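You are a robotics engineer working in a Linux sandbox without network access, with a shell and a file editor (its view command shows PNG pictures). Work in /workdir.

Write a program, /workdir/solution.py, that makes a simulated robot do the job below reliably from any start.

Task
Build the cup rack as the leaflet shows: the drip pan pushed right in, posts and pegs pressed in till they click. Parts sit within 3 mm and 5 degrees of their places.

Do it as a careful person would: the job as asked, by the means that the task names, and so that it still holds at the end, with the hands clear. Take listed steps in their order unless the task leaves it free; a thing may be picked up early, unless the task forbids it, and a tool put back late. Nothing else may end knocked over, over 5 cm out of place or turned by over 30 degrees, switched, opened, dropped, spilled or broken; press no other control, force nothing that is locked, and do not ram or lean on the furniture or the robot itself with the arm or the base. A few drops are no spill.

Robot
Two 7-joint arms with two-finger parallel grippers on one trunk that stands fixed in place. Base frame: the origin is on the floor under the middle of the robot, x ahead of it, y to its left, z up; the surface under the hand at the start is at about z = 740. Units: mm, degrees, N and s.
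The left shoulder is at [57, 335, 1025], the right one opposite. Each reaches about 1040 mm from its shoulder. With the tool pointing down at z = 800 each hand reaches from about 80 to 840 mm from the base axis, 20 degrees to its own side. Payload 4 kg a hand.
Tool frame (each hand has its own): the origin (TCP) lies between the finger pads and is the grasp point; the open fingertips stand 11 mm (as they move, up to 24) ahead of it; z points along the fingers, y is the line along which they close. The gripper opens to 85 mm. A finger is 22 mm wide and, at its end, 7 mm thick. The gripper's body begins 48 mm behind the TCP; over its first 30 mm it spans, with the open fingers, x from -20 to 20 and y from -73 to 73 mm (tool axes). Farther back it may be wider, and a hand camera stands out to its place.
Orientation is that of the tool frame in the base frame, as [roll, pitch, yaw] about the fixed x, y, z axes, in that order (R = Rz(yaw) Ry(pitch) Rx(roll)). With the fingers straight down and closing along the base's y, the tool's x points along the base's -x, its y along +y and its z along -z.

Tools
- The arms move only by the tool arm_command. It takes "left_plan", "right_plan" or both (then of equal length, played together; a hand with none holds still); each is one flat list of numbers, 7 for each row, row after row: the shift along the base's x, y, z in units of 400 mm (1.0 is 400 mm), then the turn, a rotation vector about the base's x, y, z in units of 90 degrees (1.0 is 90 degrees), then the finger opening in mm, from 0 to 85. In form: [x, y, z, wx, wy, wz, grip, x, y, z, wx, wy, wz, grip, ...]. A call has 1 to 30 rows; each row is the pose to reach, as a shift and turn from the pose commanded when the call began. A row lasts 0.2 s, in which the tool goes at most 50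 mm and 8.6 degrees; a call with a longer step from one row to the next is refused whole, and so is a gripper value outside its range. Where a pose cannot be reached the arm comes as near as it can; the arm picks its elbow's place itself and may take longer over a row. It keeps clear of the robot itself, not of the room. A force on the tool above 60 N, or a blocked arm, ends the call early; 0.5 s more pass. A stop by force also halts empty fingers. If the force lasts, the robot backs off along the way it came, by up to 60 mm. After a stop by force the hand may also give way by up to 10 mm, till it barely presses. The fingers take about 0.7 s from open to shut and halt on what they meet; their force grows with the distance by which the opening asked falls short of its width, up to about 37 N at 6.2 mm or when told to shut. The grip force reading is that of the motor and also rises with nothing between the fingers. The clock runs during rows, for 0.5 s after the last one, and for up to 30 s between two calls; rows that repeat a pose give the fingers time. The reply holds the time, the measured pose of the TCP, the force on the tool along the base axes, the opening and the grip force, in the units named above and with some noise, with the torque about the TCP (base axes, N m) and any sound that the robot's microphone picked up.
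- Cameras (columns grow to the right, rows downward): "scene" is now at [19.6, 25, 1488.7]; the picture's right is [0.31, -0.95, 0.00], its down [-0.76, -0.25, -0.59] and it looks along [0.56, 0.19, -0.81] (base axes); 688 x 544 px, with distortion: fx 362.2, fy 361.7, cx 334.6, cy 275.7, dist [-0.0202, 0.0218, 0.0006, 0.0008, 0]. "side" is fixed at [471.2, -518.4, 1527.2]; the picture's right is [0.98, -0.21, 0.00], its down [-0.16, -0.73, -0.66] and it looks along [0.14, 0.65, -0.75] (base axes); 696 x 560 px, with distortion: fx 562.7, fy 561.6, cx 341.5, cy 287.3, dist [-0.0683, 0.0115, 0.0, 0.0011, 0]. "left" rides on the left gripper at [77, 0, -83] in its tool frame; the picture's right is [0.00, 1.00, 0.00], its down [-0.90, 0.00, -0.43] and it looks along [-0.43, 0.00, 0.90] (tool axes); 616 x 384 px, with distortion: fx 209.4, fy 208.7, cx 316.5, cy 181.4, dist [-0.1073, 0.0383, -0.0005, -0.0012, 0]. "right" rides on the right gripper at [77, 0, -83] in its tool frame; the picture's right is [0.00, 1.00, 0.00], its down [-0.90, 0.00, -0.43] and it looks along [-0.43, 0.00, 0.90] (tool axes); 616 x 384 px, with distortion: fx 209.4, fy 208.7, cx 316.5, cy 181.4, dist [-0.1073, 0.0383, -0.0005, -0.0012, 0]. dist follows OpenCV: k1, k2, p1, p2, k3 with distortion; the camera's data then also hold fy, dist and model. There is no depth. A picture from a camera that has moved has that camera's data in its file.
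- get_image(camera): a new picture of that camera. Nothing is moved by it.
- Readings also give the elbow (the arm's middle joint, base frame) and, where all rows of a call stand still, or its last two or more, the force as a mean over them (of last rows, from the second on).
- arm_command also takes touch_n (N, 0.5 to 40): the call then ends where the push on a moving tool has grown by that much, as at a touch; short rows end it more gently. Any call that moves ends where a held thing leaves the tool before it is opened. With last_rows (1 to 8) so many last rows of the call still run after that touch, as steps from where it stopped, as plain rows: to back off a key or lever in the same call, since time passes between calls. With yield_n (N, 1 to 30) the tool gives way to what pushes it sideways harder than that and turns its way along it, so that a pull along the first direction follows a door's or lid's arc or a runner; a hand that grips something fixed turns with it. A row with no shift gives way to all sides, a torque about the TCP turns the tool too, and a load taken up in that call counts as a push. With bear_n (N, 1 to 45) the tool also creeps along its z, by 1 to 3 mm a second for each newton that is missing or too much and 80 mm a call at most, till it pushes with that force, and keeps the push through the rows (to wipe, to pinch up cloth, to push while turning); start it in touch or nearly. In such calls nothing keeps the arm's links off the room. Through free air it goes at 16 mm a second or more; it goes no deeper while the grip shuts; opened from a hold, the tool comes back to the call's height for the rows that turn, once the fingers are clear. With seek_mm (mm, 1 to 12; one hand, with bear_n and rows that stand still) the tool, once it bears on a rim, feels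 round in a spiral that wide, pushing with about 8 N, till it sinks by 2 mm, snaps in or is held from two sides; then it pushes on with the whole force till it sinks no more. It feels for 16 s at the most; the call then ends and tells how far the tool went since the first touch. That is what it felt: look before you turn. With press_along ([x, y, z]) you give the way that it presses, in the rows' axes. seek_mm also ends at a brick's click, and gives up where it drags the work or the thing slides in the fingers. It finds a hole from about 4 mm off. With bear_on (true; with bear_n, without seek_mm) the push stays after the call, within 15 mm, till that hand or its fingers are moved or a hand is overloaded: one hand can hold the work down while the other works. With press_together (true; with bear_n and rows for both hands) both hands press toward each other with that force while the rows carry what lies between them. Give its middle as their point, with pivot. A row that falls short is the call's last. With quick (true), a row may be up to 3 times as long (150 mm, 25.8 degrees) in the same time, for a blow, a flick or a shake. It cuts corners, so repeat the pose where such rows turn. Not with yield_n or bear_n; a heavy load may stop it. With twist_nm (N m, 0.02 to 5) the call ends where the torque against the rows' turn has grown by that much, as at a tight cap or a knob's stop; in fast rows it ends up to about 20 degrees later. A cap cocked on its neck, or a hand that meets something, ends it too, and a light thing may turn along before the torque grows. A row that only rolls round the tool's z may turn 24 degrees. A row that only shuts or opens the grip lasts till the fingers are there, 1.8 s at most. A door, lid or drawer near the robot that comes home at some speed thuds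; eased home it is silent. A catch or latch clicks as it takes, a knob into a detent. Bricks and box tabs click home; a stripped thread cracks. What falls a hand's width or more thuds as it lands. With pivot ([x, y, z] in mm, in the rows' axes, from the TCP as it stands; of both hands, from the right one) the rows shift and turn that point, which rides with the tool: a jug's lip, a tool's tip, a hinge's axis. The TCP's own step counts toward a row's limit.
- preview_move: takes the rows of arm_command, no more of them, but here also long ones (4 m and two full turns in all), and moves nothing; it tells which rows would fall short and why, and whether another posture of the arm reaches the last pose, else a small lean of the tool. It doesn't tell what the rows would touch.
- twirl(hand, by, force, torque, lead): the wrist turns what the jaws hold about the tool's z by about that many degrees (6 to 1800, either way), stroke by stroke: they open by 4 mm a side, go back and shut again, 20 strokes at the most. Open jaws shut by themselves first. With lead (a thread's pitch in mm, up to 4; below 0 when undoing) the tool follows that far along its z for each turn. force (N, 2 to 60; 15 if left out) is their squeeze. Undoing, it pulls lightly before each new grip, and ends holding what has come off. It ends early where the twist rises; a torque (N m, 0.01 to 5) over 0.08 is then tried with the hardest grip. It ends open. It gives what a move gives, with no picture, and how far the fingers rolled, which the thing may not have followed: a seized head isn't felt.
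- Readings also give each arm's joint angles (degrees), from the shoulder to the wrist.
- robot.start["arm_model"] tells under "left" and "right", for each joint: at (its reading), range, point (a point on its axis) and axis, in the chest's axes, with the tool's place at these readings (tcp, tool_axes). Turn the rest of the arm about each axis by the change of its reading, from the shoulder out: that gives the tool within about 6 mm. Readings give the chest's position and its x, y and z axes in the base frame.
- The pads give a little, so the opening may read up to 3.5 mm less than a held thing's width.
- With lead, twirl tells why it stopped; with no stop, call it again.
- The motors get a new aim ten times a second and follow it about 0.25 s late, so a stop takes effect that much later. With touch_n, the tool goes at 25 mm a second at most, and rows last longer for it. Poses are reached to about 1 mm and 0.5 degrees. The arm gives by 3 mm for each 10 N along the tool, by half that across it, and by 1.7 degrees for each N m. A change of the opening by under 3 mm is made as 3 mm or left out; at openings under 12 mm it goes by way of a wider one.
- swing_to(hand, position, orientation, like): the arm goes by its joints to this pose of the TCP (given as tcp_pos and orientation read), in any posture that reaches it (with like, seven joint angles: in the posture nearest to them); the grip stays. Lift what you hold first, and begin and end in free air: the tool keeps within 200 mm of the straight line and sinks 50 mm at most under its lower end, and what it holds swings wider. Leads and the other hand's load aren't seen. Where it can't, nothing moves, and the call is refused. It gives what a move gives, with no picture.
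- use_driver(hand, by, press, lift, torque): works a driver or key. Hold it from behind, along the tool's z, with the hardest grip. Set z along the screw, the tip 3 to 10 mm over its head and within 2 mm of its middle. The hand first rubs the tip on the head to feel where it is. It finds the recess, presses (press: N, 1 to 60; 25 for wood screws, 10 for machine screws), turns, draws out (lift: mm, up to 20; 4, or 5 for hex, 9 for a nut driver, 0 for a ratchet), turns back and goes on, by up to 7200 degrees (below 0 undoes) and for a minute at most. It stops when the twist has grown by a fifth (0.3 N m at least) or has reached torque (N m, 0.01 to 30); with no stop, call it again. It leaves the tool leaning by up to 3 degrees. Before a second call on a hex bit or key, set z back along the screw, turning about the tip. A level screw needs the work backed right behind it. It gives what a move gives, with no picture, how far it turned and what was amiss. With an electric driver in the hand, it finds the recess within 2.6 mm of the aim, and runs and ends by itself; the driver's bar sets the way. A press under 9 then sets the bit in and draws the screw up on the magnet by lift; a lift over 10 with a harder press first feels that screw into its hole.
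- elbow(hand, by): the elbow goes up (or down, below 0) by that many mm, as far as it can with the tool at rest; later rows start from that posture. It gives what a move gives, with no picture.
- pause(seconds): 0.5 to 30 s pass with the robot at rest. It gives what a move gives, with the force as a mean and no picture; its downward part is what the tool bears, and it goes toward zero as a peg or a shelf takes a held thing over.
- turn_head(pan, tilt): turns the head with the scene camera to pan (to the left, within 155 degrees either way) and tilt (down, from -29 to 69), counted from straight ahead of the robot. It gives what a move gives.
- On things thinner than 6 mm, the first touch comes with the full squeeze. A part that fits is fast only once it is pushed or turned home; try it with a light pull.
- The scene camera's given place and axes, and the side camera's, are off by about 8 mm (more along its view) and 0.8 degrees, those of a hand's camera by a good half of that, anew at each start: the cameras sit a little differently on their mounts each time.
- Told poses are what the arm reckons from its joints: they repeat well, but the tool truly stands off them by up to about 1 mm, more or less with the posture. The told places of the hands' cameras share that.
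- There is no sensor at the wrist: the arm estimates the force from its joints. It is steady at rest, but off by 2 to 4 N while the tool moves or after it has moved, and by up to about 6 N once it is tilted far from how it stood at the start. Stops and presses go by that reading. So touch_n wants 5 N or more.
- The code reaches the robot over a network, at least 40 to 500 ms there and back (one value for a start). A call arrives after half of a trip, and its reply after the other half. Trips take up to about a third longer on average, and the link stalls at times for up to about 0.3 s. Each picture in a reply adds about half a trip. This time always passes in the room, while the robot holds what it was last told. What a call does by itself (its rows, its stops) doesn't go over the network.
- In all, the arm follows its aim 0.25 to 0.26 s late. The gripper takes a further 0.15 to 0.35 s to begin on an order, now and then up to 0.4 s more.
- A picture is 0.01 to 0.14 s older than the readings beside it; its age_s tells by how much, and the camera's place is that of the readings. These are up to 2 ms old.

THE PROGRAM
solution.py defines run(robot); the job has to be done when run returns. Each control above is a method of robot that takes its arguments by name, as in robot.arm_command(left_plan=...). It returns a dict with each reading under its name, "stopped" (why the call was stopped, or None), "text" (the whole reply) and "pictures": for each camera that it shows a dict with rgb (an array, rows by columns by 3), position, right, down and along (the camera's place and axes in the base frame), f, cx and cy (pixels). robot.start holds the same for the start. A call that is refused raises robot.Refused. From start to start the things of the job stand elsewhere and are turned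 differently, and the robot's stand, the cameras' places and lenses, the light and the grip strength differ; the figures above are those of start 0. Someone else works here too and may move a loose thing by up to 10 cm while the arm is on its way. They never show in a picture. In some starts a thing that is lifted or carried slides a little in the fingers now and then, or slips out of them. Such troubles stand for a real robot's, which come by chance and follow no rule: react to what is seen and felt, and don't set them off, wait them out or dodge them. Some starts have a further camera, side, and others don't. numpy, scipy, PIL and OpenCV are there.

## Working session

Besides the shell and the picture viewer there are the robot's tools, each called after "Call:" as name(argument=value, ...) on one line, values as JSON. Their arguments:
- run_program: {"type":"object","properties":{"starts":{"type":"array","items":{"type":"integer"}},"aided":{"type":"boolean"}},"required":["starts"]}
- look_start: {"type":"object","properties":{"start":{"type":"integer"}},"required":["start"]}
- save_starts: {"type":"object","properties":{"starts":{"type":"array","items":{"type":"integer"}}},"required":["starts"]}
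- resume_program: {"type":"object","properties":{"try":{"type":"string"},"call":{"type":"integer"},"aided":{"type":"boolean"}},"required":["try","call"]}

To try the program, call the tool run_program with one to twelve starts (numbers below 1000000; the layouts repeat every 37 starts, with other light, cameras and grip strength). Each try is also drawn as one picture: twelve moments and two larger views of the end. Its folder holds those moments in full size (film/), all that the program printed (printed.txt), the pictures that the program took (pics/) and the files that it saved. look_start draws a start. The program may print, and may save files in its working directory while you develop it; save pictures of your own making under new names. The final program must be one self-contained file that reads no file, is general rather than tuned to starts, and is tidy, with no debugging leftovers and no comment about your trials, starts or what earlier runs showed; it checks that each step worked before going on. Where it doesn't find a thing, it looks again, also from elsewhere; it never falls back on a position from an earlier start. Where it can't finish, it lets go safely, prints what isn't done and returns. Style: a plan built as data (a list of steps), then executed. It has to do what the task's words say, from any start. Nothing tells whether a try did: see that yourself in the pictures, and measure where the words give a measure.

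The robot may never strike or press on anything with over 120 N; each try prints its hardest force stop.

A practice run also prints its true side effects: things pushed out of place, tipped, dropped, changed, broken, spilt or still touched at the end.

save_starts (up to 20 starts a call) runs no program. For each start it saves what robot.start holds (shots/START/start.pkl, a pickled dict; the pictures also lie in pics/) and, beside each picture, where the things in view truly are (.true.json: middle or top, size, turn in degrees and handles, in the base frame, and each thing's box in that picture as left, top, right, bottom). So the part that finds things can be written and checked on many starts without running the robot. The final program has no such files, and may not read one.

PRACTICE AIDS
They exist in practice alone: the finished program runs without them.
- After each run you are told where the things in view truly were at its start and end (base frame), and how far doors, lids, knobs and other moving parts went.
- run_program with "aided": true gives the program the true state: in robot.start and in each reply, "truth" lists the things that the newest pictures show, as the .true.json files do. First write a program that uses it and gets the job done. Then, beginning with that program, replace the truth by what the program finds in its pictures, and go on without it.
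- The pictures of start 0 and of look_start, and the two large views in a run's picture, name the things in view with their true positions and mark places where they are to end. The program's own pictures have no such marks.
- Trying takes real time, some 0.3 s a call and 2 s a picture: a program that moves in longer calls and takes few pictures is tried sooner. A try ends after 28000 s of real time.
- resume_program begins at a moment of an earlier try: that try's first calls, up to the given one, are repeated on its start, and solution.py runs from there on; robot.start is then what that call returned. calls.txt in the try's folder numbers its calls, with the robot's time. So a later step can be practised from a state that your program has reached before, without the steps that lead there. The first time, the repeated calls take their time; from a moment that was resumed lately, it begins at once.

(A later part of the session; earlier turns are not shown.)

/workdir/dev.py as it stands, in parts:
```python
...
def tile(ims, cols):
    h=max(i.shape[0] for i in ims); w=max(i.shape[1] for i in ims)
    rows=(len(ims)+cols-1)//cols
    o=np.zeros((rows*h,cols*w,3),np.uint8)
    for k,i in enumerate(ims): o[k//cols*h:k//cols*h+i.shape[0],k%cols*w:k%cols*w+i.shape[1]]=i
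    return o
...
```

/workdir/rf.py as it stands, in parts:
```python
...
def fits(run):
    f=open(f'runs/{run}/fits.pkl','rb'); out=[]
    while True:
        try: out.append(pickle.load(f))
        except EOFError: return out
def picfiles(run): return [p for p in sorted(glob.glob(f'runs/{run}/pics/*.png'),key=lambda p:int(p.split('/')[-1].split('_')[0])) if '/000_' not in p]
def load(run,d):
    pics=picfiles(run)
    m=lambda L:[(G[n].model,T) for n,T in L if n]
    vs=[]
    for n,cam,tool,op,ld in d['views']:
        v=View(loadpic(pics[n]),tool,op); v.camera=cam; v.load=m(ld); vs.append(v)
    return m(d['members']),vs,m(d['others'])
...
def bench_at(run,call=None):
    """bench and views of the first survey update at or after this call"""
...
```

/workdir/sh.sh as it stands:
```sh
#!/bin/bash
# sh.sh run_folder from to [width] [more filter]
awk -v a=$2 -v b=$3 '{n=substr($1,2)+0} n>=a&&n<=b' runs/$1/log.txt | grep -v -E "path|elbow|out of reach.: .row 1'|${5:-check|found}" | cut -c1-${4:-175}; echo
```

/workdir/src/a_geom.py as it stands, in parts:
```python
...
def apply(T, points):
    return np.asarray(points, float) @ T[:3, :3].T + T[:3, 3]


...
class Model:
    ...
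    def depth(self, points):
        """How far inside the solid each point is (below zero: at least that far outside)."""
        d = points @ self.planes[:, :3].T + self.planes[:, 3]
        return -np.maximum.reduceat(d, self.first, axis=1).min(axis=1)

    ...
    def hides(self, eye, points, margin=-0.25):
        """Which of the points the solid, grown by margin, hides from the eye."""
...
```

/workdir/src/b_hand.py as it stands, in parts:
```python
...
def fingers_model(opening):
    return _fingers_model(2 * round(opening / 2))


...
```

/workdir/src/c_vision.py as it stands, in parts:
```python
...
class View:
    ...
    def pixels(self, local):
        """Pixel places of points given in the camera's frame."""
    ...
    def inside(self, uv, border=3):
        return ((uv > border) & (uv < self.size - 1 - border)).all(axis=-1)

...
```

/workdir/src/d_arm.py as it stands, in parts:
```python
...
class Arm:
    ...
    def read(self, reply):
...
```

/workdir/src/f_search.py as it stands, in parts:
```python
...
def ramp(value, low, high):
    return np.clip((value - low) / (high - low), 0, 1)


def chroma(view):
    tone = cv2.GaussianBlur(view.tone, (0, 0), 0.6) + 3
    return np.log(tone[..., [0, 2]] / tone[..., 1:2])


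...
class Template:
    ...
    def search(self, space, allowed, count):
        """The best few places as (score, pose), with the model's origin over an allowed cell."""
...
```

View /workdir/v/a.png

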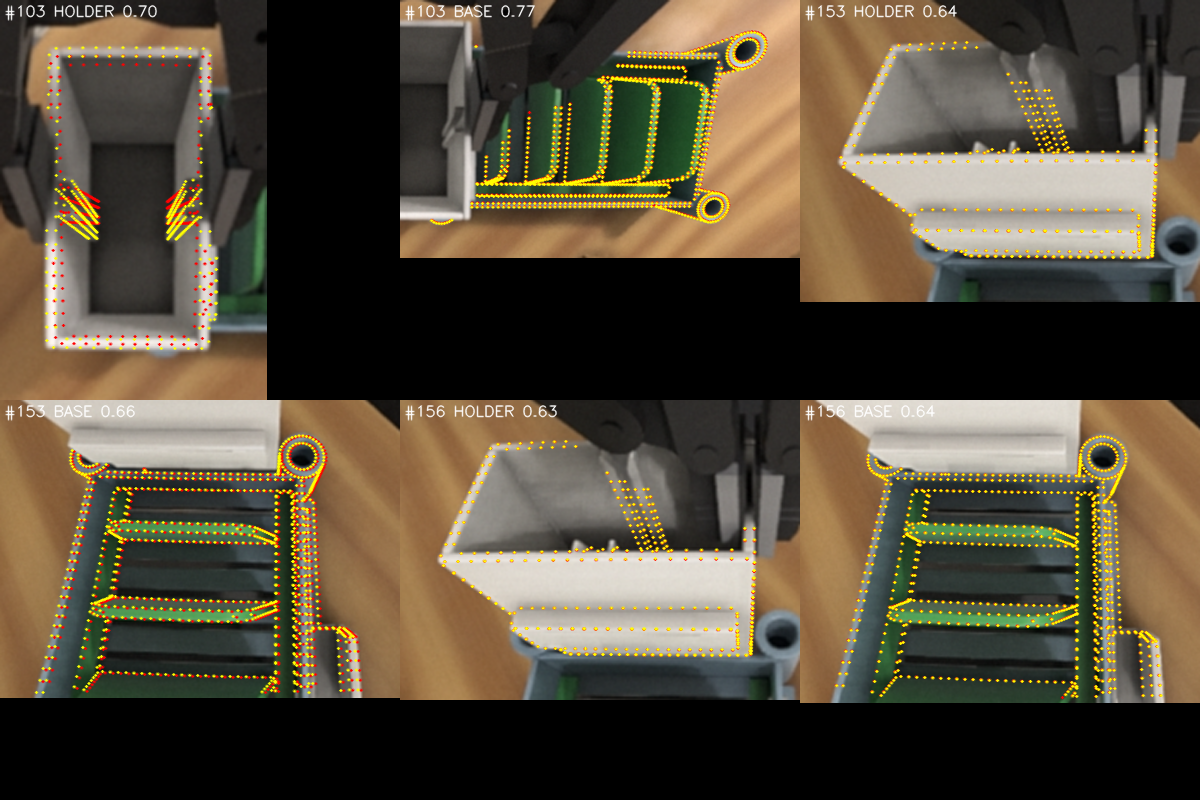

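```bash
cd /workdir && ./sh.sh 013_start29 68 143 170 "check|found|travel|lower|grip|vantage|hold"; python3 - <<'E'
from rf import *
run='013_start29'
pics=picfiles(run)
ds=[d for d in fits(run) if 120<=d['call']<=143]
ns=sorted({(d['views'][-1][0],d['call']) for d in ds}); print(ns)
ims=[cv2.imread(pics[n]) for n,_ in ns[-6:]]
cv2.imwrite('v/a.png',tile(ims,2))
E
```

```text
#68 151s locate base 0.75 [1.0 -0.6 0.0 -0.0 -0.0 -0.1]
#68 151s   measure drip pan 0.76 0 [-0.2 -0.0 0.0 0.1 -0.0 0.1]
#68 151s seated drip pan 0.76 [-0.2 -0.0 0.0] 0.13
#68 151s    DONE drip pan true-est [-1.4 0.3 -0.0] tilt 0/0.1 yaw 0.2 | host true-est [-0.4 -0.1 0.0] tilt 0/0.0 yaw 0.3
#68 151s leg saucer comb 17.92 left [0.0 3.6 44.5] 16.00 1
#71 162s locate saucer comb 0.67 [-0.7 0.2 0.0 -0.0 0.0 0.0]
#76 170s       true-est [-0.7 34.5 -0.3] tilt 0/1.1 yaw 0.3
#78 175s       true-est [22.6 26.5 0.3] tilt 1/0.3 yaw -0.6
#78 175s locate base 0.78 [-1.5 -0.5 -0.0 -0.0 0.0 0.0]
#80 178s       true-est [22.7 25.6 -0.2] tilt 1/0.4 yaw -0.6
#80 178s locate base 0.71 [0.1 0.1 0.0 -0.0 0.0 0.0]
#82 182s   ! stopped in row 5 (left hand): touch 
#83 184s   ! stopped in row 4 (left hand): touch 
#84 186s   ! stopped in row 6 (left hand): touch 
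#85 188s   ! stopped in row 5 (left hand): touch 
#85 188s enter 13.39 [-0.2 2.1 -13.4] [-2.4 1.4 8.4] False
#85 188s press [-2.4 1.4 8.4] False
#88 192s locate base 0.52 [0.5 -0.0 0.0 0.0 -0.0 -0.1]
#88 192s   measure saucer comb 0.53 3 [0.4 -0.5 1.9 -0.2 -3.1 -0.1]
#88 192s seated saucer comb 0.53 [-0.4 0.5 19.9] 3.11
#88 192s leg saucer comb 0.01 left [0.0 0.0 42.4] 3.11 0
#90 195s locate saucer comb 0.61 [-0.5 -0.3 0.0 -0.0 -0.0 0.0]
#90 195s   measure saucer comb 0.49 4 [0.6 -1.4 1.4 -0.0 -0.7 0.0]
#94 203s   ! stopped in row 3 (left hand): touch 
#95 205s   ! stopped in row 3 (left hand): touch 
#95 205s press [-2.8 -0.7 3.5] False
#98 209s locate base 0.54 [0.1 0.5 -0.0 -0.0 -0.0 0.1]
#98 209s   measure saucer comb 0.51 0 [1.8 0.9 3.1 0.5 -0.3 0.8]
#98 209s seated saucer comb 0.51 [-1.8 -0.9 3.1] 1.01
#98 209s leg saucer comb 0.00 right [0.0 0.0 42.4] 0.56 0
#101 219s locate saucer comb 0.64 [1.4 0.4 -0.0 -0.0 0.0 -0.1]
#101 219s   measure saucer comb 0.52 3 [-0.5 -0.7 -1.0 -0.7 -3.9 -0.8]
#103 222s locate saucer comb 0.68 [-0.3 -0.5 -0.0 0.0 -0.0 0.0]
#103 222s   measure saucer comb 0.51 3 [1.2 -0.9 -1.5 0.4 -0.7 -1.4]
#107 230s   ! stopped in row 4 (right hand): touch 
#108 232s   ! stopped in row 4 (right hand): touch 
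#108 232s press [-2.4 -2.5 6.6] False
#111 237s locate base 0.63 [0.2 0.3 -0.0 0.0 0.0 -0.0]
#111 237s   measure saucer comb 0.50 5 [-0.4 1.9 -2.3 -0.1 -1.3 0.1]
#111 237s seated saucer comb 0.50 [0.4 -1.9 27.7] 1.29
#111 237s leg saucer comb 0.00 right [0.0 0.0 42.4] 1.28 0
#114 245s locate saucer comb 0.61 [-0.3 -0.5 0.0 0.0 -0.0 0.0]
#114 245s   measure saucer comb 0.42 0 [-0.1 -0.2 0.0 -0.2 -0.6 0.7]
#119 254s       true-est [21.9 26.3 1.2] tilt 3/2.6 yaw 0.2
#122 262s       true-est [-23.2 -25.6 0.1] tilt 0/0.2 yaw -0.4
#122 262s locate base 0.82 [0.4 0.4 -0.0 -0.0 0.0 -0.0]
#124 265s       true-est [-22.7 -26.4 0.1] tilt 1/0.4 yaw 0.1
#124 265s locate base 0.79 [0.2 0.1 -0.0 0.0 0.0 -0.0]
#126 270s   ! stopped in row 8 (right hand): touch 
#127 272s   ! stopped in row 5 (right hand): touch 
#127 272s enter 11.45 [0.1 0.4 -11.4] [3.7 0.8 1.6] False
#127 272s press [3.7 0.8 1.6] False
#130 275s locate base 0.68 [-0.1 -0.4 -0.0 0.0 0.0 0.0]
#130 275s   measure saucer comb 0.59 0 [0.0 1.2 -1.9 0.4 -0.2 1.2]
#130 275s seated saucer comb 0.59 [0.0 1.2 -1.9] 1.23
#130 275s    DONE saucer comb true-est [-26.4 -27.9 17.0] tilt 11/0.4 yaw -0.8 | host true-est [-0.6 0.3 0.0] tilt 0/0.0 yaw 0.3
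#137 288s       true-est [-0.6 0.7 0.6] tilt 0/0.2 yaw -0.4
#139 295s       true-est [-0.6 0.6 0.5] tilt 2/1.6 yaw 0.2
#139 295s locate base 0.50 [-1.4 -2.0 0.0 -0.0 -0.0 -0.9]
#140 298s   ! stopped in row 5 (right hand): touch 
#141 299s   ! stopped in row 4 (right hand): touch 
#142 299s       true-est [-0.3 2.0 0.7] tilt 3/3.1 yaw 0.0
#142 299s locate base 0.43 [-0.1 -0.4 0.0 -0.0 -0.0 0.1]
#142 299s SETBACK the base is not where it was

[(39, 122), (40, 124), (41, 130), (42, 132), (43, 137), (44, 139), (45, 142)]
```

View /workdir/v/a.png

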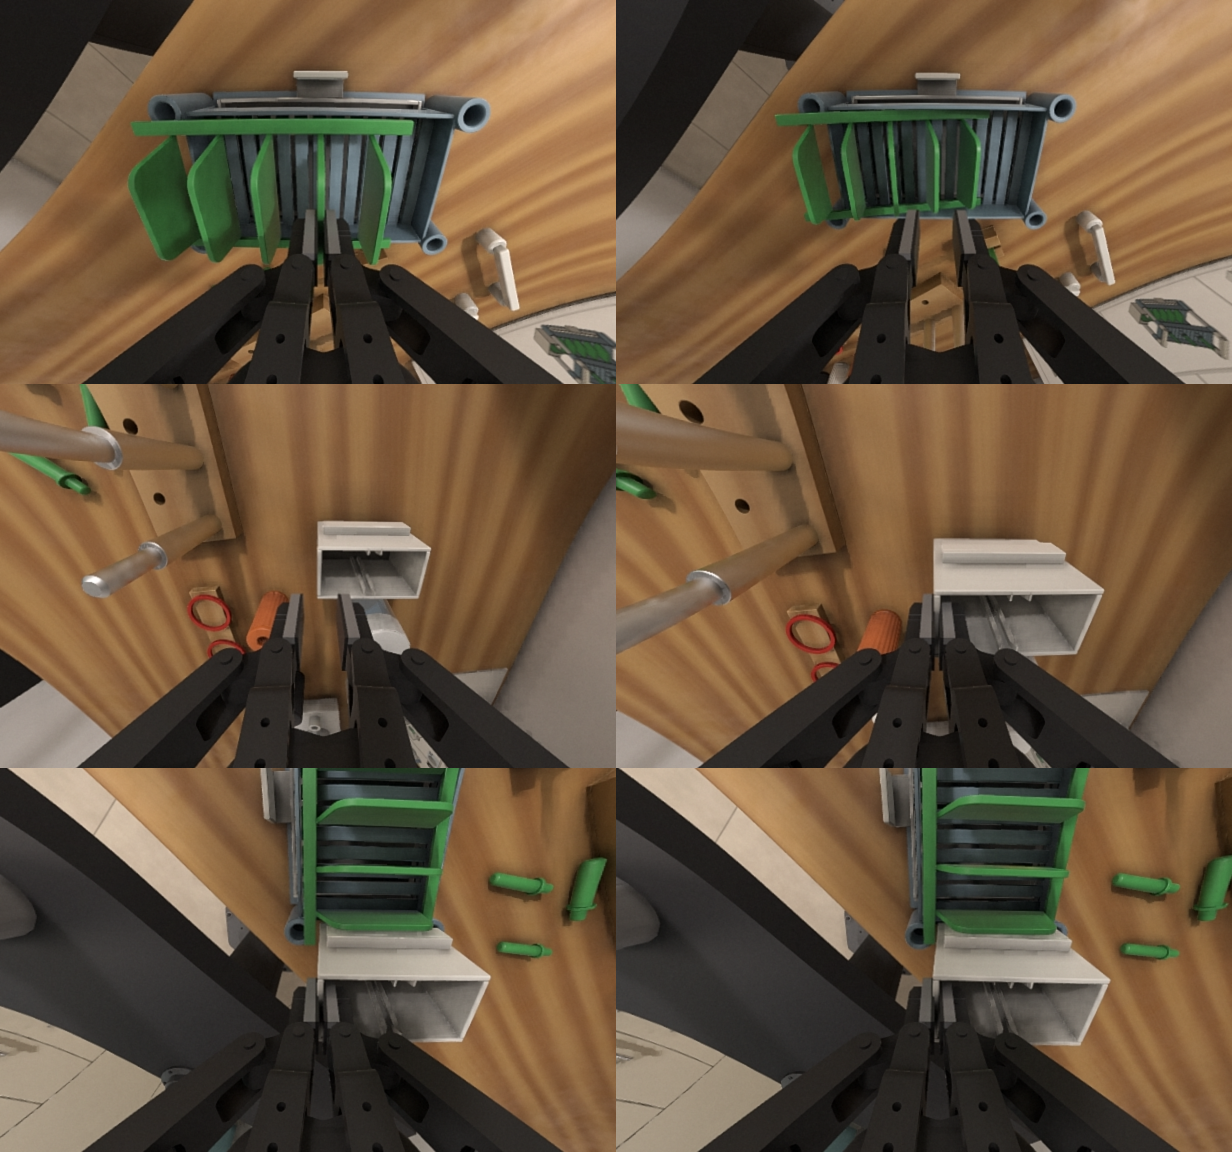

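```bash
cd /workdir && ./sh.sh 013_start36 138 192 170 "check|found|vantage|measure post 0.[6-9]"; ./sh.sh 013_start36 240 260 170 "check|found|vantage"
```

```text
#139 270s hold post 0.46 [-0.1 0.0 -0.0 -0.1 -0.3 -0.0] 0.59 [3.5 -0.1 2.3] [0.2 3.3 -0.0] 12.30
#139 270s       true-est [1.2 -0.5 2.4] tilt 0/3.7
#141 277s travel left [215.6 -90.9 960.8] (1.04 0.24) [37.3 33.3 -54.8 92.7 32.1 70.0 80.8]
#142 277s hold post 0.54 [-0.0 0.0 -0.0 -0.0 -0.1 -0.0] 0.55 [-0.1 -0.0 -0.5] [0.1 -0.2 -0.0] 12.30
#142 277s       true-est [-1.2 -1.3 3.3] tilt 4/0.3
#142 277s locate base 0.76 [0.5 0.3 -0.0 0.0 -0.0 -0.1]
#143 279s lower [-0.5 0.1 -0.3] [0.0 0.6 0.8]
#144 279s hold post 0.60 [0.0 0.0 -0.0 0.1 1.5 -0.0] 0.65 [-3.4 -0.2 -3.9] [0.2 -3.8 -0.1] 12.30
#144 279s       true-est [1.0 -1.6 3.2] tilt 3/1.7
#144 279s locate base 0.74 [-0.3 0.3 -0.0 0.0 -0.0 0.0]
#146 282s   ! stopped in row 5 (left hand): touch 
#146 282s lower [0.2 0.4 -16.5] [0.7 1.2 0.6]
#147 283s   ! stopped in row 3 (left hand): touch 
#147 283s lower [0.7 0.8 -16.4] [0.7 1.0 0.5]
#148 301s   ! None {'the left tool went since the first touch': [-2.2, -0.9, -1.7]}
#148 301s enter 14.59 [3.1 1.7 -14.6] [-0.8 -1.2 3.7] False
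#150 303s lower [0.4 0.3 0.5] [-1.0 0.8 -3.6]
#151 303s hold post 0.51 [0.0 -0.0 0.0 -0.2 0.9 0.0] 0.58 [2.6 0.4 -1.5] [-0.2 1.2 0.0] 12.00
#151 303s       true-est [2.3 -0.8 4.4] tilt 6/1.0
#151 303s locate base 0.75 [0.4 -0.5 -0.0 0.0 -0.0 -0.1]
#153 305s   ! stopped in row 2 (left hand): touch 
#153 305s lower [-0.4 0.2 -23.3] [-0.9 0.3 -0.6]
#154 306s   ! stopped in row 3 (left hand): touch 
#154 306s lower [-0.5 0.1 -22.6] [-0.7 -0.5 -1.4]
#155 324s   ! None {'the left tool went since the first touch': [0.0, -0.6, -0.1]}
#155 324s enter 14.69 [0.4 1.0 -14.7] [-0.6 1.0 7.1] False
#157 326s lower [-0.0 0.1 -0.2] [-0.2 -0.4 -2.0]
#158 326s hold post 0.55 [0.1 -0.0 0.0 0.1 1.2 0.0] 0.59 [3.2 -0.1 -2.0] [0.1 1.4 -0.0] 12.00
#158 326s       true-est [3.1 -1.2 5.1] tilt 6/1.5
#158 326s locate base 0.73 [0.0 0.0 -0.0 0.0 -0.0 -0.0]
#160 329s   ! stopped in row 2 (left hand): touch 
#160 329s lower [0.6 -0.2 -23.0] [-1.0 0.2 -0.1]
#161 330s   ! stopped in row 5 (left hand): touch 
#161 330s lower [-0.1 0.6 -14.9] [-0.5 0.0 -0.4]
#162 331s   ! stopped in row 3 (left hand): touch 
#162 331s lower [0.6 0.3 -14.7] [-1.5 0.2 -0.5]
#163 349s   ! None {'the left tool went since the first touch': [0.2, 0.0, 0.0]}
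#163 349s enter 14.78 [0.1 -0.1 -14.8] [-2.2 -1.1 5.7] False
#164 350s SETBACK the post does not go in
#167 358s travel left [625.0 33.1 913.8] (1.88 0.24) [31.7 58.3 18.7 37.1 -17.9 92.4 -18.6]
#168 360s   ! stopped in row 6 (left hand): touch 
#168 360s lower [0.6 0.5 -15.5] [-0.5 -0.2 0.2]
#169 361s   ! stopped in row 3 (left hand): touch 
#169 361s lower [-0.6 0.5 -15.6] [-0.6 -0.5 0.3]
#170 379s   ! None {'the left tool went since the first touch': [0.2, 0.3, -0.1]}
#174 389s travel left [380.0 230.0 1010.0] (0.51 0.22) [3.4 6.9 -15.1 106.5 1.7 66.8 161.0]

#241 512s lower [0.6 -0.3 0.5] [2.0 0.4 -1.1]
#242 513s grip 12.30 [1.3 2.1 -0.3] 25.70
#244 514s hold post 0.55 [0.1 0.0 0.0 0.0 0.2 0.0] 0.61 [-0.1 -0.0 1.2] [0.1 -0.0 -0.0] 12.30
#244 514s       true-est [1.3 0.6 0.2] tilt 0/0.8
#246 521s travel right [336.1 -91.9 958.5] (0.90 0.14) [19.0 15.4 -27.1 107.7 8.4 58.7 130.1]
#247 521s hold post 0.61 [0.0 0.0 0.0 0.1 -0.2 -0.0] 0.67 [-1.2 -0.1 2.1] [-0.1 -0.0 -0.0] 12.30
#247 521s       true-est [-1.1 -0.0 -0.1] tilt 1/0.3
#247 521s locate base 0.79 [0.7 -0.8 -0.0 0.0 0.0 0.2]
#248 524s lower [0.3 -0.1 0.7] [0.9 1.2 -0.7]
#249 524s hold post 0.60 [0.0 0.1 0.0 0.1 0.1 0.0] 0.68 [-0.2 0.0 2.4] [-0.2 0.5 -0.0] 12.30
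#249 524s       true-est [-0.4 -0.0 0.5] tilt 1/0.3
#249 524s locate base 0.78 [0.0 0.4 -0.1 0.0 0.0 0.0]
#251 527s lower [-0.5 0.2 -0.9] [1.6 0.4 1.1]
#251 527s enter 0.89 [-0.5 0.2 -0.9] [1.6 0.4 1.1] False
#252 530s   ! None {'heard': 'snap'}
#252 530s press [-2.0 -4.9 29.0] True
#255 533s locate base 0.78 [0.3 -0.2 -0.0 0.0 0.0 -0.0]
#255 533s   measure post 0.68 0 [-0.2 -0.2 -0.0 -0.1 -0.1 0.0]
#255 533s seated post 0.68 [-0.2 -0.2 -0.0] 0.15
#255 533s    DONE post true-est [0.2 0.5 0.0] tilt 0/0.1 | host true-est [-0.3 0.1 -0.0] tilt 0/0.0 yaw 0.2
#255 533s leg post 72.50 left [16.9 0.0 77.0] 0.00 11
#256 539s travel right [440.0 -620.0 1040.0] (0.81 0.17) [-31.2 23.8 10.0 77.6 -4.2 79.0 131.4]
#257 543s travel left [697.9 18.5 826.4] (1.36 0.19) [29.4 70.9 19.2 24.2 -18.3 86.1 -26.0]
#258 543s locate post 0.32 [0.9 -0.4 -0.0 0.0 -0.0 0.5]
#258 543s SETBACK the post is not where it was
#260 551s travel left [380.0 230.0 1010.0] (1.10 0.30) [1.3 7.1 -17.8 106.4 2.5 66.7 159.9]
```

```bash
cd /workdir && ./sh.sh 013_start36 132 139 170; python3 rf.py 013_start36 134,139,142,144,151 013_start36 244,247 400
```

```text
#132 257s locate chopstick holder 0.76 [0.1 -0.2 -0.0 -0.0 0.0 0.1]
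#132 257s   measure chopstick holder 0.73 0 [-0.1 0.0 0.0 0.0 -0.0 -0.2]
#132 257s   measure divider 0.75 0 [-0.0 0.1 0.1 -0.0 -0.0 0.2]
#132 257s seated divider 0.75 [-0.0 0.1 0.1] 0.17
#132 257s    DONE divider true-est [0.3 -1.4 0.2] tilt 2/2.7 yaw 0.3 | host true-est [0.2 -1.2 -0.0] tilt 2/2.7 yaw 0.5
#132 257s leg post 0.00 left [0.0 0.0 131.5] 0.00 0
#133 263s travel left [621.7 32.5 935.5] (0.76 0.30) [25.9 51.0 -4.9 47.4 3.7 81.9 -27.6]
#134 263s locate post 0.65 [-0.4 0.2 0.0 -0.0 -0.0 -0.1]
#134 263s   measure post 0.64 0 [-0.2 -0.1 -0.0 0.1 0.0 0.0]
#136 267s lower [-0.8 0.6 -0.0] [-1.3 0.5 2.0]
#137 268s grip 12.30 [-1.3 0.6 2.1] 25.90
#139 270s hold post 0.46 [-0.1 0.0 -0.0 -0.1 -0.3 -0.0] 0.59 [3.5 -0.1 2.3] [0.2 3.3 -0.0] 12.30
#139 270s       true-est [1.2 -0.5 2.4] tilt 0/3.7
#139 270s vantage 405.15 471.57
```

View /workdir/v/a.png

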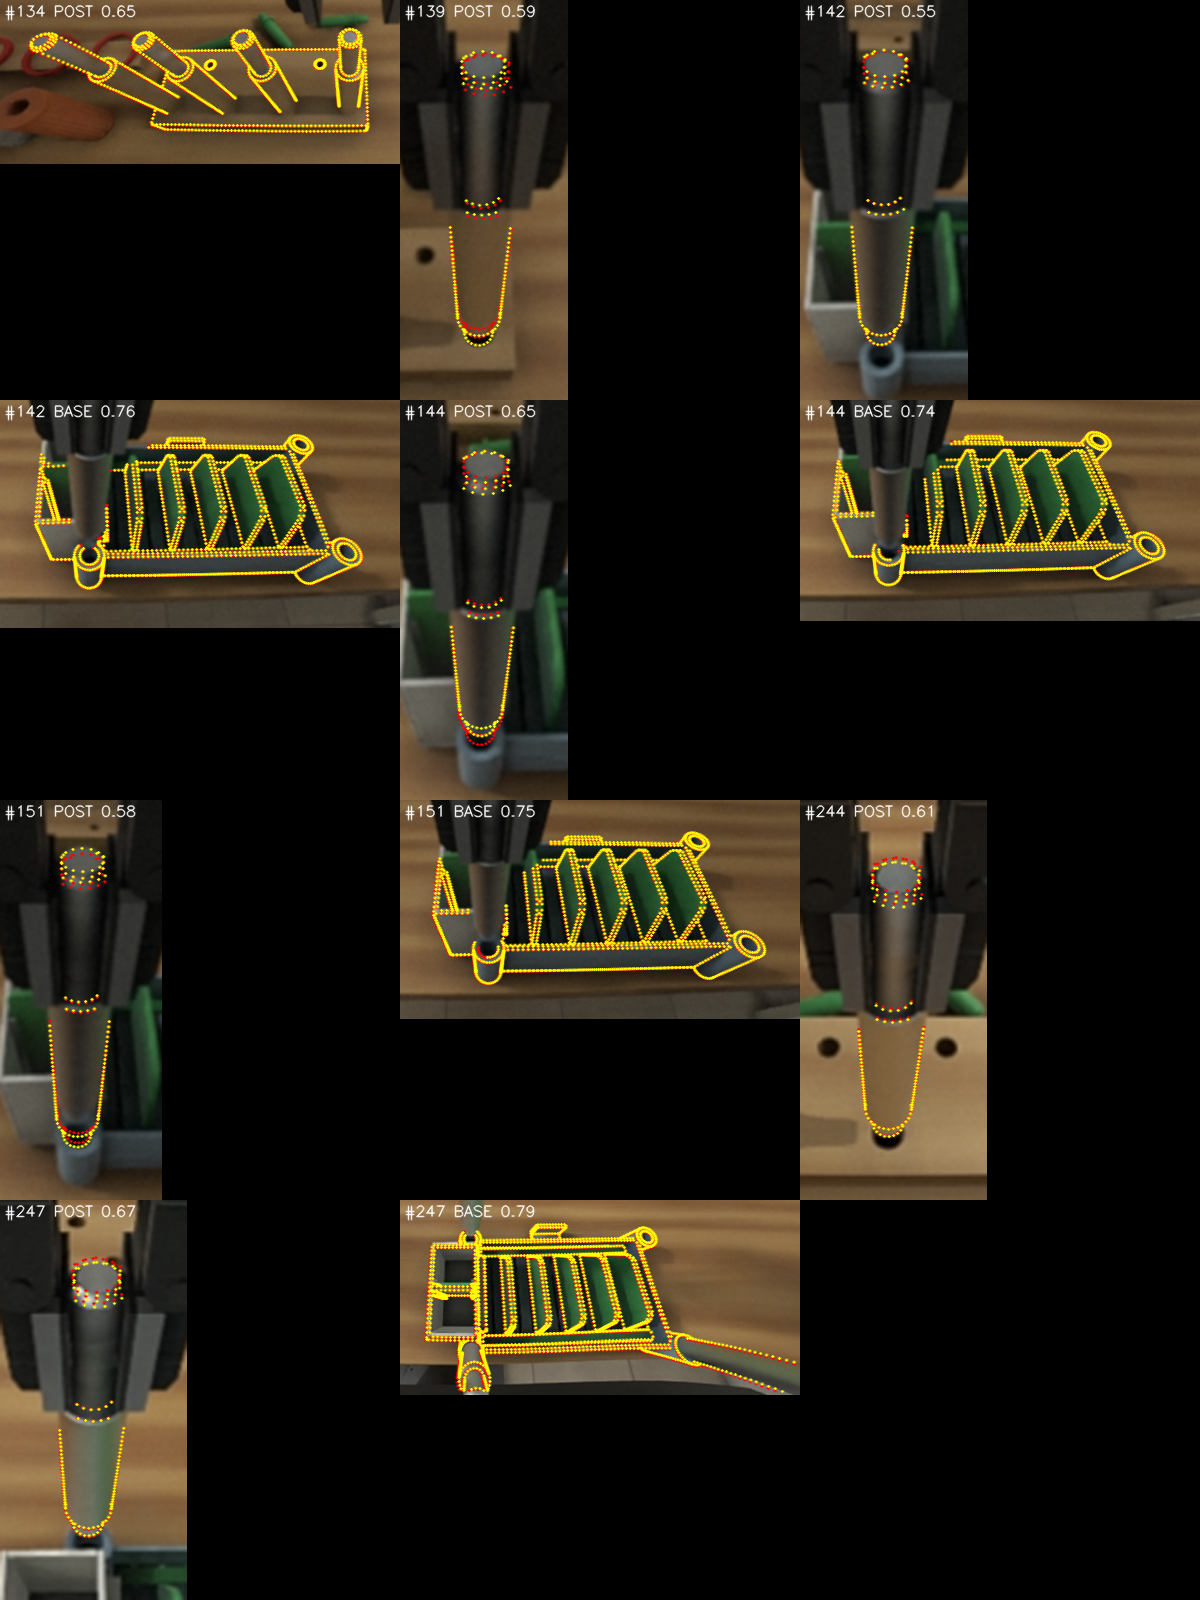

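```bash
cd /workdir && cat > t16.py <<'E'
import re,glob,sys,numpy as np
rows=[]
for d in sorted(glob.glob('runs/%s*'%sys.argv[1])):
    L=open(d+'/log.txt').read().split('\n'); touched=False
    for i,l in enumerate(L):
        if ' grip ' in l: touched=False
        if ': touch' in l: touched=True
        m=re.match(r'#(\d+) \S+ hold (\D+) (\S+) \[(.*?)\] (\S+) \[(.*?)\] \[(.*?)\]',l)
        if m and 'true-est' in L[i+1]:
            t=re.search(r'\[(.*?)\] tilt (\S+)/(\S+)',L[i+1]); e=np.array(t[1].split(),float)
            s0,s1=float(m[3]),float(m[5])
            if s1>s0+0.08 or np.abs(e).max()>2.2: print(d[9:],m[1],m[2][:5],s0,s1,'ACC' if s1>s0+.08 else '   ',m[6],'|',m[7].split()[1],'| err',t[1],t[2],t[3],'T' if touched else '')
            rows.append(1)
print(len(rows))
E
python3 t16.py 013 | cut -c1-110
```

```text
start0 82 chops 0.58 0.7 ACC -0.7 -1.1 2.6 | 0.3 | err -0.7 -0.4 2.6 0 0.5 
start0 86 chops 0.53 0.66 ACC -0.1 0.6 5.2 | -0.5 | err 1.5 0.4 1.4 1 0.6 
start0 135 post 0.5 0.64 ACC -0.1 0.5 4.8 | 0.5 | err 2.0 1.1 3.2 0 0.5 
start0 137 post 0.7 0.7     -1.8 -0.7 4.3 | 0.4 | err 1.2 -1.0 3.3 1 0.5 
start0 139 post 0.71 0.7     0.1 0.3 -0.6 | -0.1 | err 1.0 -0.3 3.8 1 0.4 
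start0 153 post 0.49 0.61 ACC 4.5 0.0 4.9 | 3.8 | err 1.5 0.7 4.7 0 3.4 
start0 155 post 0.64 0.68     -3.7 -0.1 -1.1 | -2.2 | err 2.4 -2.0 5.2 3 1.1 
start0 157 post 0.63 0.64     1.6 0.0 -0.3 | 0.5 | err 0.6 -1.5 5.5 2 0.7 
start0 189 upper 0.63 0.8 ACC -0.1 -0.0 -1.4 | -0.0 | err 0.1 -0.2 -0.6 0 0.2 
start0 210 peg 0.55 0.66 ACC -1.9 -1.3 4.3 | -1.8 | err -0.7 1.0 3.0 93 91.3 
start0 213 peg 0.62 0.63     -0.8 -0.0 1.5 | -1.2 | err 2.9 -4.2 0.5 2 0.1 
start0 215 peg 0.59 0.62     0.0 -0.1 0.3 | 1.1 | err 3.1 -3.9 0.1 2 0.1 
start0 271 peg 0.48 0.52     3.8 -0.5 -0.9 | 3.4 | err 2.6 -0.7 0.7 93 92.0 
start12 45 drip  0.65 0.75 ACC -1.1 0.0 -0.1 | 1.6 | err 1.5 -0.4 0.0 1 1.7 
start12 48 drip  0.53 0.79 ACC -1.5 -0.2 9.5 | -2.0 | err -0.0 -0.3 2.4 3 2.1 
start12 61 drip  0.71 0.8 ACC -1.7 -0.4 -0.9 | -0.8 | err 1.4 -0.5 -0.8 0 0.4 
start12 99 drip  0.76 0.81     -0.2 0.0 -1.0 | -0.2 | err 2.3 0.3 -0.0 0 0.4 
start12 101 drip  0.78 0.81     0.5 0.2 -0.5 | 0.3 | err 2.3 0.3 -0.9 1 0.4 
start12 104 drip  0.78 0.81     0.4 0.2 -0.2 | 0.3 | err 2.7 0.6 0.1 0 0.2 
start12 146 sauce 0.65 0.8 ACC -1.0 0.2 -0.8 | -0.2 | err -0.1 -1.1 -0.9 0 0.1 
start12 169 chops 0.57 0.76 ACC -1.3 1.1 -1.1 | -0.2 | err -0.6 0.5 -0.1 0 0.3 
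start12 189 divid 0.69 0.69     -0.1 0.3 -0.6 | -0.3 | err -1.1 -2.1 -5.5 2 2.1 
start12 191 divid 0.66 0.67     -0.1 0.1 -0.7 | -0.2 | err -1.5 -2.6 -6.0 1 1.5 
start12 222 post 0.48 0.59 ACC -1.0 1.5 0.1 | 0.3 | err -0.9 0.7 -0.3 0 0.5 
start12 282 upper 0.6 0.77 ACC -1.0 0.0 -0.9 | -0.2 | err 0.8 1.2 -0.9 0 0.1 
start12 365 peg 0.56 0.68 ACC -3.4 0.1 6.1 | -4.8 | err 2.5 1.4 -0.9 4 4.8 
start14 60 base 0.63 0.8 ACC -0.6 0.4 3.3 | 0.4 | err -0.1 0.2 0.6 0 0.3 
start14 73 drip  0.53 0.78 ACC 2.5 1.5 -1.1 | -0.2 | err 0.2 -1.1 -1.4 0 1.5 
start18 57 drip  0.69 0.82 ACC 1.4 1.0 1.9 | 0.4 | err 0.3 0.4 0.6 1 0.4 
start18 90 sauce 0.67 0.76 ACC 0.3 0.3 -1.4 | 0.4 | err -1.0 0.2 -0.4 0 0.7 
start2 31 peg 0.46 0.65 ACC -1.8 0.6 1.1 | -0.4 | err 0.5 1.8 1.3 93 92.6 
start2 33 peg 0.64 0.65     -0.4 -0.0 1.3 | -0.9 | err 2.3 0.3 0.8 93 92.6 
start2 95 drip  0.36 0.62 ACC -1.1 0.6 5.7 | -0.5 | err 2.1 -0.4 4.3 2 0.7 
start2 97 drip  0.73 0.74     0.0 -0.1 0.7 | 0.1 | err 0.2 1.5 2.7 2 0.3 
start2 113 drip  0.7 0.76     1.2 0.1 -0.8 | 0.0 | err 1.5 -2.5 -0.7 0 0.3 
start2 116 drip  0.66 0.75 ACC 0.9 0.1 -1.3 | -0.4 | err -0.6 0.4 -1.3 0 0.4 
start2 133 sauce 0.72 0.85 ACC 0.3 0.9 -0.8 | -0.1 | err 0.8 0.2 -0.6 0 0.2 
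start2 151 chops 0.6 0.7 ACC 0.5 0.3 -1.2 | 0.7 | err -0.2 0.6 -0.7 0 0.5 
start2 164 chops 0.18 0.34 ACC 4.6 -0.7 13.2 | 4.1 | err -2.1 -2.4 -5.9 15 0.2 T
start2 203 chops 0.43 0.62 ACC -0.1 -0.4 5.2 | -0.3 | err 0.2 1.3 -1.0 1 0.8 
start2 291 post 0.55 0.64 ACC 2.3 0.1 3.3 | 2.1 | err 1.1 -0.6 1.8 1 2.1 
start2 308 upper 0.64 0.76 ACC 0.8 1.0 0.6 | -0.1 | err 0.7 -0.3 -0.8 0 0.4 
start2 310 upper 0.49 0.71 ACC 0.2 -0.2 2.9 | 0.0 | err -0.2 0.2 0.1 0 0.6 
start2 350 peg 0.45 0.62 ACC -0.9 0.8 2.3 | 2.7 | err 0.0 -0.3 -0.2 93 90.5 
start2 365 peg 0.55 0.7 ACC 0.8 1.0 3.7 | -2.1 | err 0.7 -0.8 1.3 93 90.6 
start2 395 peg 0.36 0.55 ACC -4.5 1.2 2.1 | -4.3 | err -4.7 -1.3 5.9 93 97.2 
start2 411 peg 0.56 0.71 ACC -0.9 1.2 2.7 | -2.3 | err 0.8 -1.1 0.7 93 90.6 
start2 502 carry 0.65 0.66     -0.9 0.3 -0.1 | -1.7 | err -0.7 -0.4 -4.0 0 0.9 
start2 504 carry 0.6 0.66     0.1 0.1 3.0 | 1.8 | err -0.3 -0.0 -3.3 1 0.3 
start29 44 drip  0.62 0.73 ACC -1.0 -0.3 2.7 | -0.1 | err 0.2 0.2 0.6 1 0.5 
start29 76 sauce 0.66 0.67     -0.8 -0.1 0.0 | 0.1 | err -0.7 34.5 -0.3 0 1.1 
start29 78 sauce 0.68 0.69     0.1 0.2 0.0 | 1.1 | err 22.6 26.5 0.3 1 0.3 
start29 80 sauce 0.65 0.66     -0.0 -0.2 0.4 | 1.1 | err 22.7 25.6 -0.2 1 0.4 
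start29 119 sauce 0.26 0.7 ACC 1.6 -0.2 16.8 | -0.8 | err 21.9 26.3 1.2 3 2.6 
start29 122 sauce 0.71 0.71     0.2 0.5 0.1 | -0.1 | err -23.2 -25.6 0.1 0 0.2 
start29 124 sauce 0.72 0.73     0.0 0.2 -0.1 | -0.2 | err -22.7 -26.4 0.1 1 0.4 
start29 327 chops 0.37 0.71 ACC -3.8 0.3 5.9 | 0.8 | err -0.3 0.6 0.3 1 0.7 
start29 331 chops 0.45 0.8 ACC 6.2 -0.2 10.5 | 8.3 | err -0.5 0.9 0.3 9 8.4 
start29 370 chops 0.71 0.77     1.3 0.5 -0.2 | 0.4 | err -2.4 0.1 0.2 0 0.9 
start29 412 chops 0.59 0.72 ACC -1.7 0.3 0.3 | 0.1 | err -0.3 1.1 0.6 0 0.0 
start29 425 chops 0.36 0.48 ACC -5.4 0.0 -3.3 | -6.6 | err -3.6 4.2 5.4 19 6.7 T
start36 61 drip  0.57 0.66 ACC -0.2 0.0 -0.5 | -0.2 | err 0.6 0.5 -0.3 0 0.4 
start36 65 drip  0.37 0.49 ACC 0.3 -0.2 1.9 | -1.3 | err 1.0 -0.5 -3.0 4 1.4 
start36 69 drip  0.51 0.64 ACC -0.0 -0.0 1.4 | -2.7 | err 1.3 -0.4 -2.2 2 2.3 
start36 83 sauce 0.38 0.76 ACC -1.0 0.6 -2.5 | 0.1 | err -1.5 0.2 -1.4 0 0.2 
start36 123 divid 0.61 0.71 ACC 4.5 0.5 11.6 | 0.9 | err 1.1 -1.1 12.8 0 1.0 
start36 125 divid 0.7 0.72     -0.2 0.2 0.5 | -0.2 | err 0.4 -1.2 13.3 2 2.5 
start36 127 divid 0.75 0.77     -0.7 0.0 6.5 | -0.9 | err 0.6 -1.1 12.9 2 2.8 
start36 139 post 0.46 0.59 ACC 3.5 -0.1 2.3 | 3.3 | err 1.2 -0.5 2.4 0 3.7 
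start36 142 post 0.54 0.55     -0.1 -0.0 -0.5 | -0.2 | err -1.2 -1.3 3.3 4 0.3 
start36 144 post 0.6 0.65     -3.4 -0.2 -3.9 | -3.8 | err 1.0 -1.6 3.2 3 1.7 
start36 151 post 0.51 0.58     2.6 0.4 -1.5 | 1.2 | err 2.3 -0.8 4.4 6 1.0 T
start36 158 post 0.55 0.59     3.2 -0.1 -2.0 | 1.4 | err 3.1 -1.2 5.1 6 1.5 T
start36 205 post 0.49 0.58 ACC 1.6 0.9 -0.5 | 1.0 | err 1.6 -0.2 0.2 0 1.0 
start36 249 post 0.6 0.68 ACC -0.2 0.0 2.4 | 0.5 | err -0.4 -0.0 0.5 1 0.3 
start6 45 drip  0.71 0.81 ACC 0.1 0.4 2.5 | -0.2 | err 0.2 0.7 0.2 2 1.1 
start6 77 sauce 0.66 0.77 ACC -0.1 0.3 1.1 | 0.1 | err 0.3 0.1 -0.4 0 0.2 
start6 103 chops 0.5 0.7 ACC 7.1 0.1 3.3 | 7.0 | err 0.1 1.3 0.2 7 7.1 T
start6 110 chops 0.28 0.35     -1.5 -1.7 12.4 | 3.0 | err 5.1 -8.7 -13.8 37 7.1 T
start8 62 drip  0.54 0.63 ACC 0.6 -0.9 -0.9 | 0.4 | err 0.0 0.3 -0.8 1 0.9 
start8 118 divid 0.59 0.68 ACC 2.1 -0.3 0.3 | 0.8 | err -1.8 1.6 1.4 0 1.1 
start8 120 divid 0.6 0.72 ACC -2.2 0.7 -0.5 | -0.6 | err 0.4 -1.1 1.6 4 3.7 
start8 158 post 0.43 0.56 ACC 0.9 -0.2 -0.1 | 1.1 | err 2.0 1.0 1.8 0 1.1 
start8 197 post 0.44 0.58 ACC 1.3 -0.0 0.5 | 1.4 | err 1.6 0.3 2.0 0 1.2 
start8 306 peg 0.43 0.6 ACC -1.4 0.3 1.3 | 2.3 | err 2.4 0.4 0.9 93 90.7 
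start8 374 carry 0.6 0.67     0.4 0.4 -1.5 | 0.1 | err -0.2 -0.7 2.4 1 0.4 
start8 376 carry 0.62 0.68     0.4 0.2 -1.5 | 0.1 | err -0.3 -0.4 2.3 1 0.2 
290
```

```bash
cd /workdir && cat > t17.py <<'E'
from rf import *
import collections
rng=np.random.default_rng(0)
def core(m):
    p=rng.uniform(m.low,m.high,(60000,3)); return p[m.depth(p)>0.9][:150]
CORE={}
def share(v,model,T,others,wood):
    pts=CORE.setdefault(id(model),core(model)); P=apply(T,pts); loc=apply(inv(v.camera),P); uv=v.pixels(loc)
    k=(loc[:,2]>15)&v.inside(uv); P,uv=P[k],uv[k]
    for m,U,mg in [(m,U,1) for m,U in others]+[(fingers_model(v.opening),v.tool,2)]:
        k=~m.hides(apply(inv(U),v.eye),apply(inv(U),P),mg); P,uv=P[k],uv[k]
    if not len(P): return 0,np.nan,np.nan
    c=chroma(v)[uv[:,1].round().astype(int),uv[:,0].round().astype(int)]-wood
    green=ramp(-c.sum(axis=1),.25,.5); grey=ramp(c[:,1]-c[:,0],.3,.5)*(1-green)
    return len(P),green.mean(),grey.mean()
stats=collections.defaultdict(list)
for d in sorted(glob.glob('runs/013*')):
    run=d[5:]; b,vs=bench_at(run,0); woods=[v.arm.wood for v in vs[:2]]; arms={}
    pics=picfiles(run); best={}
    for f in fits(run):
        key=(f['call'],f['members'][0][0],len(f['members'])>1)
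        if key not in best or f['score']>best[key]['score']: best[key]=f
    for key,f in best.items():
        if key[1] in ('COMB','PEG','DIVIDER') and not key[2]:
            me,vv,ot=load(run,f); wood=woods['right' in pics[f['views'][-1][0]]]
            n,g,gr=share(vv[-1],me[0][0],f['motion']@me[0][1],ot,wood)
            held=np.allclose(f['frame'],vv[-1].tool)
            stats[key[1],held].append((round(g,2),round(f['score'],2),n,run[9:]+'#'+str(key[0])))
for k,v in stats.items():
    v.sort(); print(k,len(v),'median',v[len(v)//2][:2],'low share',v[:9]); print('    low score',sorted(v,key=lambda e:e[1])[:6])
E
python3 t17.py | sed 's/np.float[0-9]*//g; s/[()]//g'; grep -h "seated" runs/013*/log.txt runs/012*/log.txt | awk '{k=$4; for(i=5;i<=NF;i++) if ($i ~ /^0\./){print k,$i; break}}' | sort | awk '{a[$1]=a[$1]" "$2} END{for(k in a) print k,a[k]}' | cut -c1-200
```

```text
'COMB', False 24 median 0.95, 0.85 low share [0.24, 0.12, 148, '12#112', 0.35, 0.39, 138, '29#114', 0.35, 0.56, 138, '29#130', 0.37, 0.5, 135, '29#111', 0.65, 0.51, 139, '29#103', 0.65, 0.52, 128, '29#101', 0.7, 0.49, 139, '29#98', 0.72, 0.49, 138, '29#90', 0.75, 0.53, 139, '29#88']
    low score [0.24, 0.12, 148, '12#112', 0.35, 0.39, 138, '29#114', 0.7, 0.49, 139, '29#98', 0.72, 0.49, 138, '29#90', 0.37, 0.5, 135, '29#111', 0.65, 0.51, 139, '29#103']
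'COMB', True 27 median 0.97, 0.77 low share [0.7, 0.66, 114, '29#80', 0.7, 0.73, 134, '29#124', 0.72, 0.69, 114, '29#78', 0.73, 0.7, 134, '29#119', 0.75, 0.71, 134, '29#122', 0.77, 0.67, 114, '29#76', 0.84, 0.71, 144, '6#83', 0.88, 0.8, 111, '2#135', 0.89, 0.77, 144, '6#79']
    low score [0.7, 0.66, 114, '29#80', 0.77, 0.67, 114, '29#76', 0.72, 0.69, 114, '29#78', 0.73, 0.7, 134, '29#119', 0.75, 0.71, 134, '29#122', 0.84, 0.71, 144, '6#83']
'DIVIDER', False 10 median 0.99, 0.77 low share [0.73, 0.77, 150, '2#213', 0.73, 0.81, 150, '0#97', 0.75, 0.72, 72, '36#132', 0.77, 0.77, 150, '36#118', 0.99, 0.76, 143, '8#127', 0.99, 0.77, 150, '8#113', 0.99, 0.78, 149, '12#182', 1.0, 0.77, 146, '12#197', 1.0, 0.8, 73, '0#111']
    low score [0.75, 0.72, 72, '36#132', 0.99, 0.76, 143, '8#127', 0.73, 0.77, 150, '2#213', 0.77, 0.77, 150, '36#118', 0.99, 0.77, 150, '8#113', 1.0, 0.77, 146, '12#197']
'DIVIDER', True 15 median 0.97, 0.72 low share [0.8, 0.68, 64, '8#118', 0.89, 0.72, 123, '36#125', 0.93, 0.77, 127, '36#127', 0.94, 0.66, 53, '12#187', 0.94, 0.71, 123, '36#123', 0.96, 0.67, 44, '12#191', 0.97, 0.69, 44, '12#189', 0.97, 0.72, 56, '8#120', 0.97, 0.78, 97, '0#102']
    low score [0.94, 0.66, 53, '12#187', 0.96, 0.67, 44, '12#191', 0.8, 0.68, 64, '8#118', 0.97, 0.69, 44, '12#189', 0.98, 0.69, 56, '8#122', 0.94, 0.71, 123, '36#123']
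'PEG', False 59 median 1.0, 0.63 low share [0.19, 0.43, 150, '0#358', 0.22, 0.43, 150, '0#362', 0.38, 0.46, 134, '0#360', 0.4, 0.47, 136, '0#285', 0.53, 0.4, 138, '0#280', 0.71, 0.75, 150, '12#296', 0.86, 0.72, 150, '8#268', 0.98, 0.61, 141, '0#220', 0.98, 0.71, 150, '0#237']
    low score [0.53, 0.4, 138, '0#280', 0.19, 0.43, 150, '0#358', 0.22, 0.43, 150, '0#362', 0.38, 0.46, 134, '0#360', 0.4, 0.47, 136, '0#285', 0.99, 0.54, 141, '8#332']
'PEG', True 51 median 0.99, 0.57 low share [0.52, 0.57, 134, '8#273', 0.61, 0.6, 132, '12#301', 0.78, 0.52, 132, '0#271', 0.79, 0.58, 132, '12#332', 0.85, 0.6, 134, '8#309', 0.91, 0.54, 137, '12#305', 0.92, 0.51, 131, '0#275', 0.92, 0.56, 133, '8#279', 0.94, 0.51, 133, '8#277']
    low score [0.95, 0.49, 131, '0#273', 0.92, 0.51, 131, '0#275', 0.94, 0.51, 133, '8#277', 0.78, 0.52, 132, '0#271', 0.95, 0.52, 122, '2#330', 0.91, 0.54, 137, '12#305']
0.86  0.9
0.77  0.2 0.3 0.4
0.68  0.2 0.4
0.59  0.0
divider  0.75 0.78 0.80 0.83 0.84
0.78  0.0 0.0 0.3
0.69  0.0
0.79  0.0
saucer  0.50 0.51 0.53 0.59 0.82 0.82 0.83 0.85 0.85 0.86 0.86
0.60  0.0] 0.1
drip  0.67 0.70 0.72 0.73 0.74 0.74 0.76 0.78
carrying  0.65 0.68 0.68 0.72 0.73 0.73
0.70  0.3
upper  0.82 0.82 0.82 0.84
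0.80  0.0 0.0 0.0 0.1 0.3
0.71  0.2 0.6
0.62  0.1 0.5
0.81  0.2 0.2
0.72  0.0 0.1] 0.5
0.54  0.0
chopstick  0.73 0.78 0.78 0.80 0.81
0.82  0.3
0.73  0.1 0.7 0.8
0.64  0.0
peg  0.43 0.54 0.59 0.61 0.62 0.63 0.63 0.64 0.64 0.64 0.64 0.65 0.65 0.65 0.65 0.66 0.66 0.68 0.69 0.69 0.71 0.71
0.74  0.0 0.4 0.5
0.65  0.4 0.6
0.56  0.0 0.0 0.1
post  0.61 0.61 0.61 0.61 0.64 0.65 0.65 0.68 0.68 0.70 0.71 0.72 0.74 0.74 0.75 0.75 0.77 0.77 0.78
0.84  0.8
0.75  0.1 0.1 0.2 0.4
0.67  0.0 0.4 0.9
```

```bash
cd /workdir && python3 rf.py 013_start8 273,309 013_start12 301,332 013_start0 271,275 400
```

```text
(no output)
```

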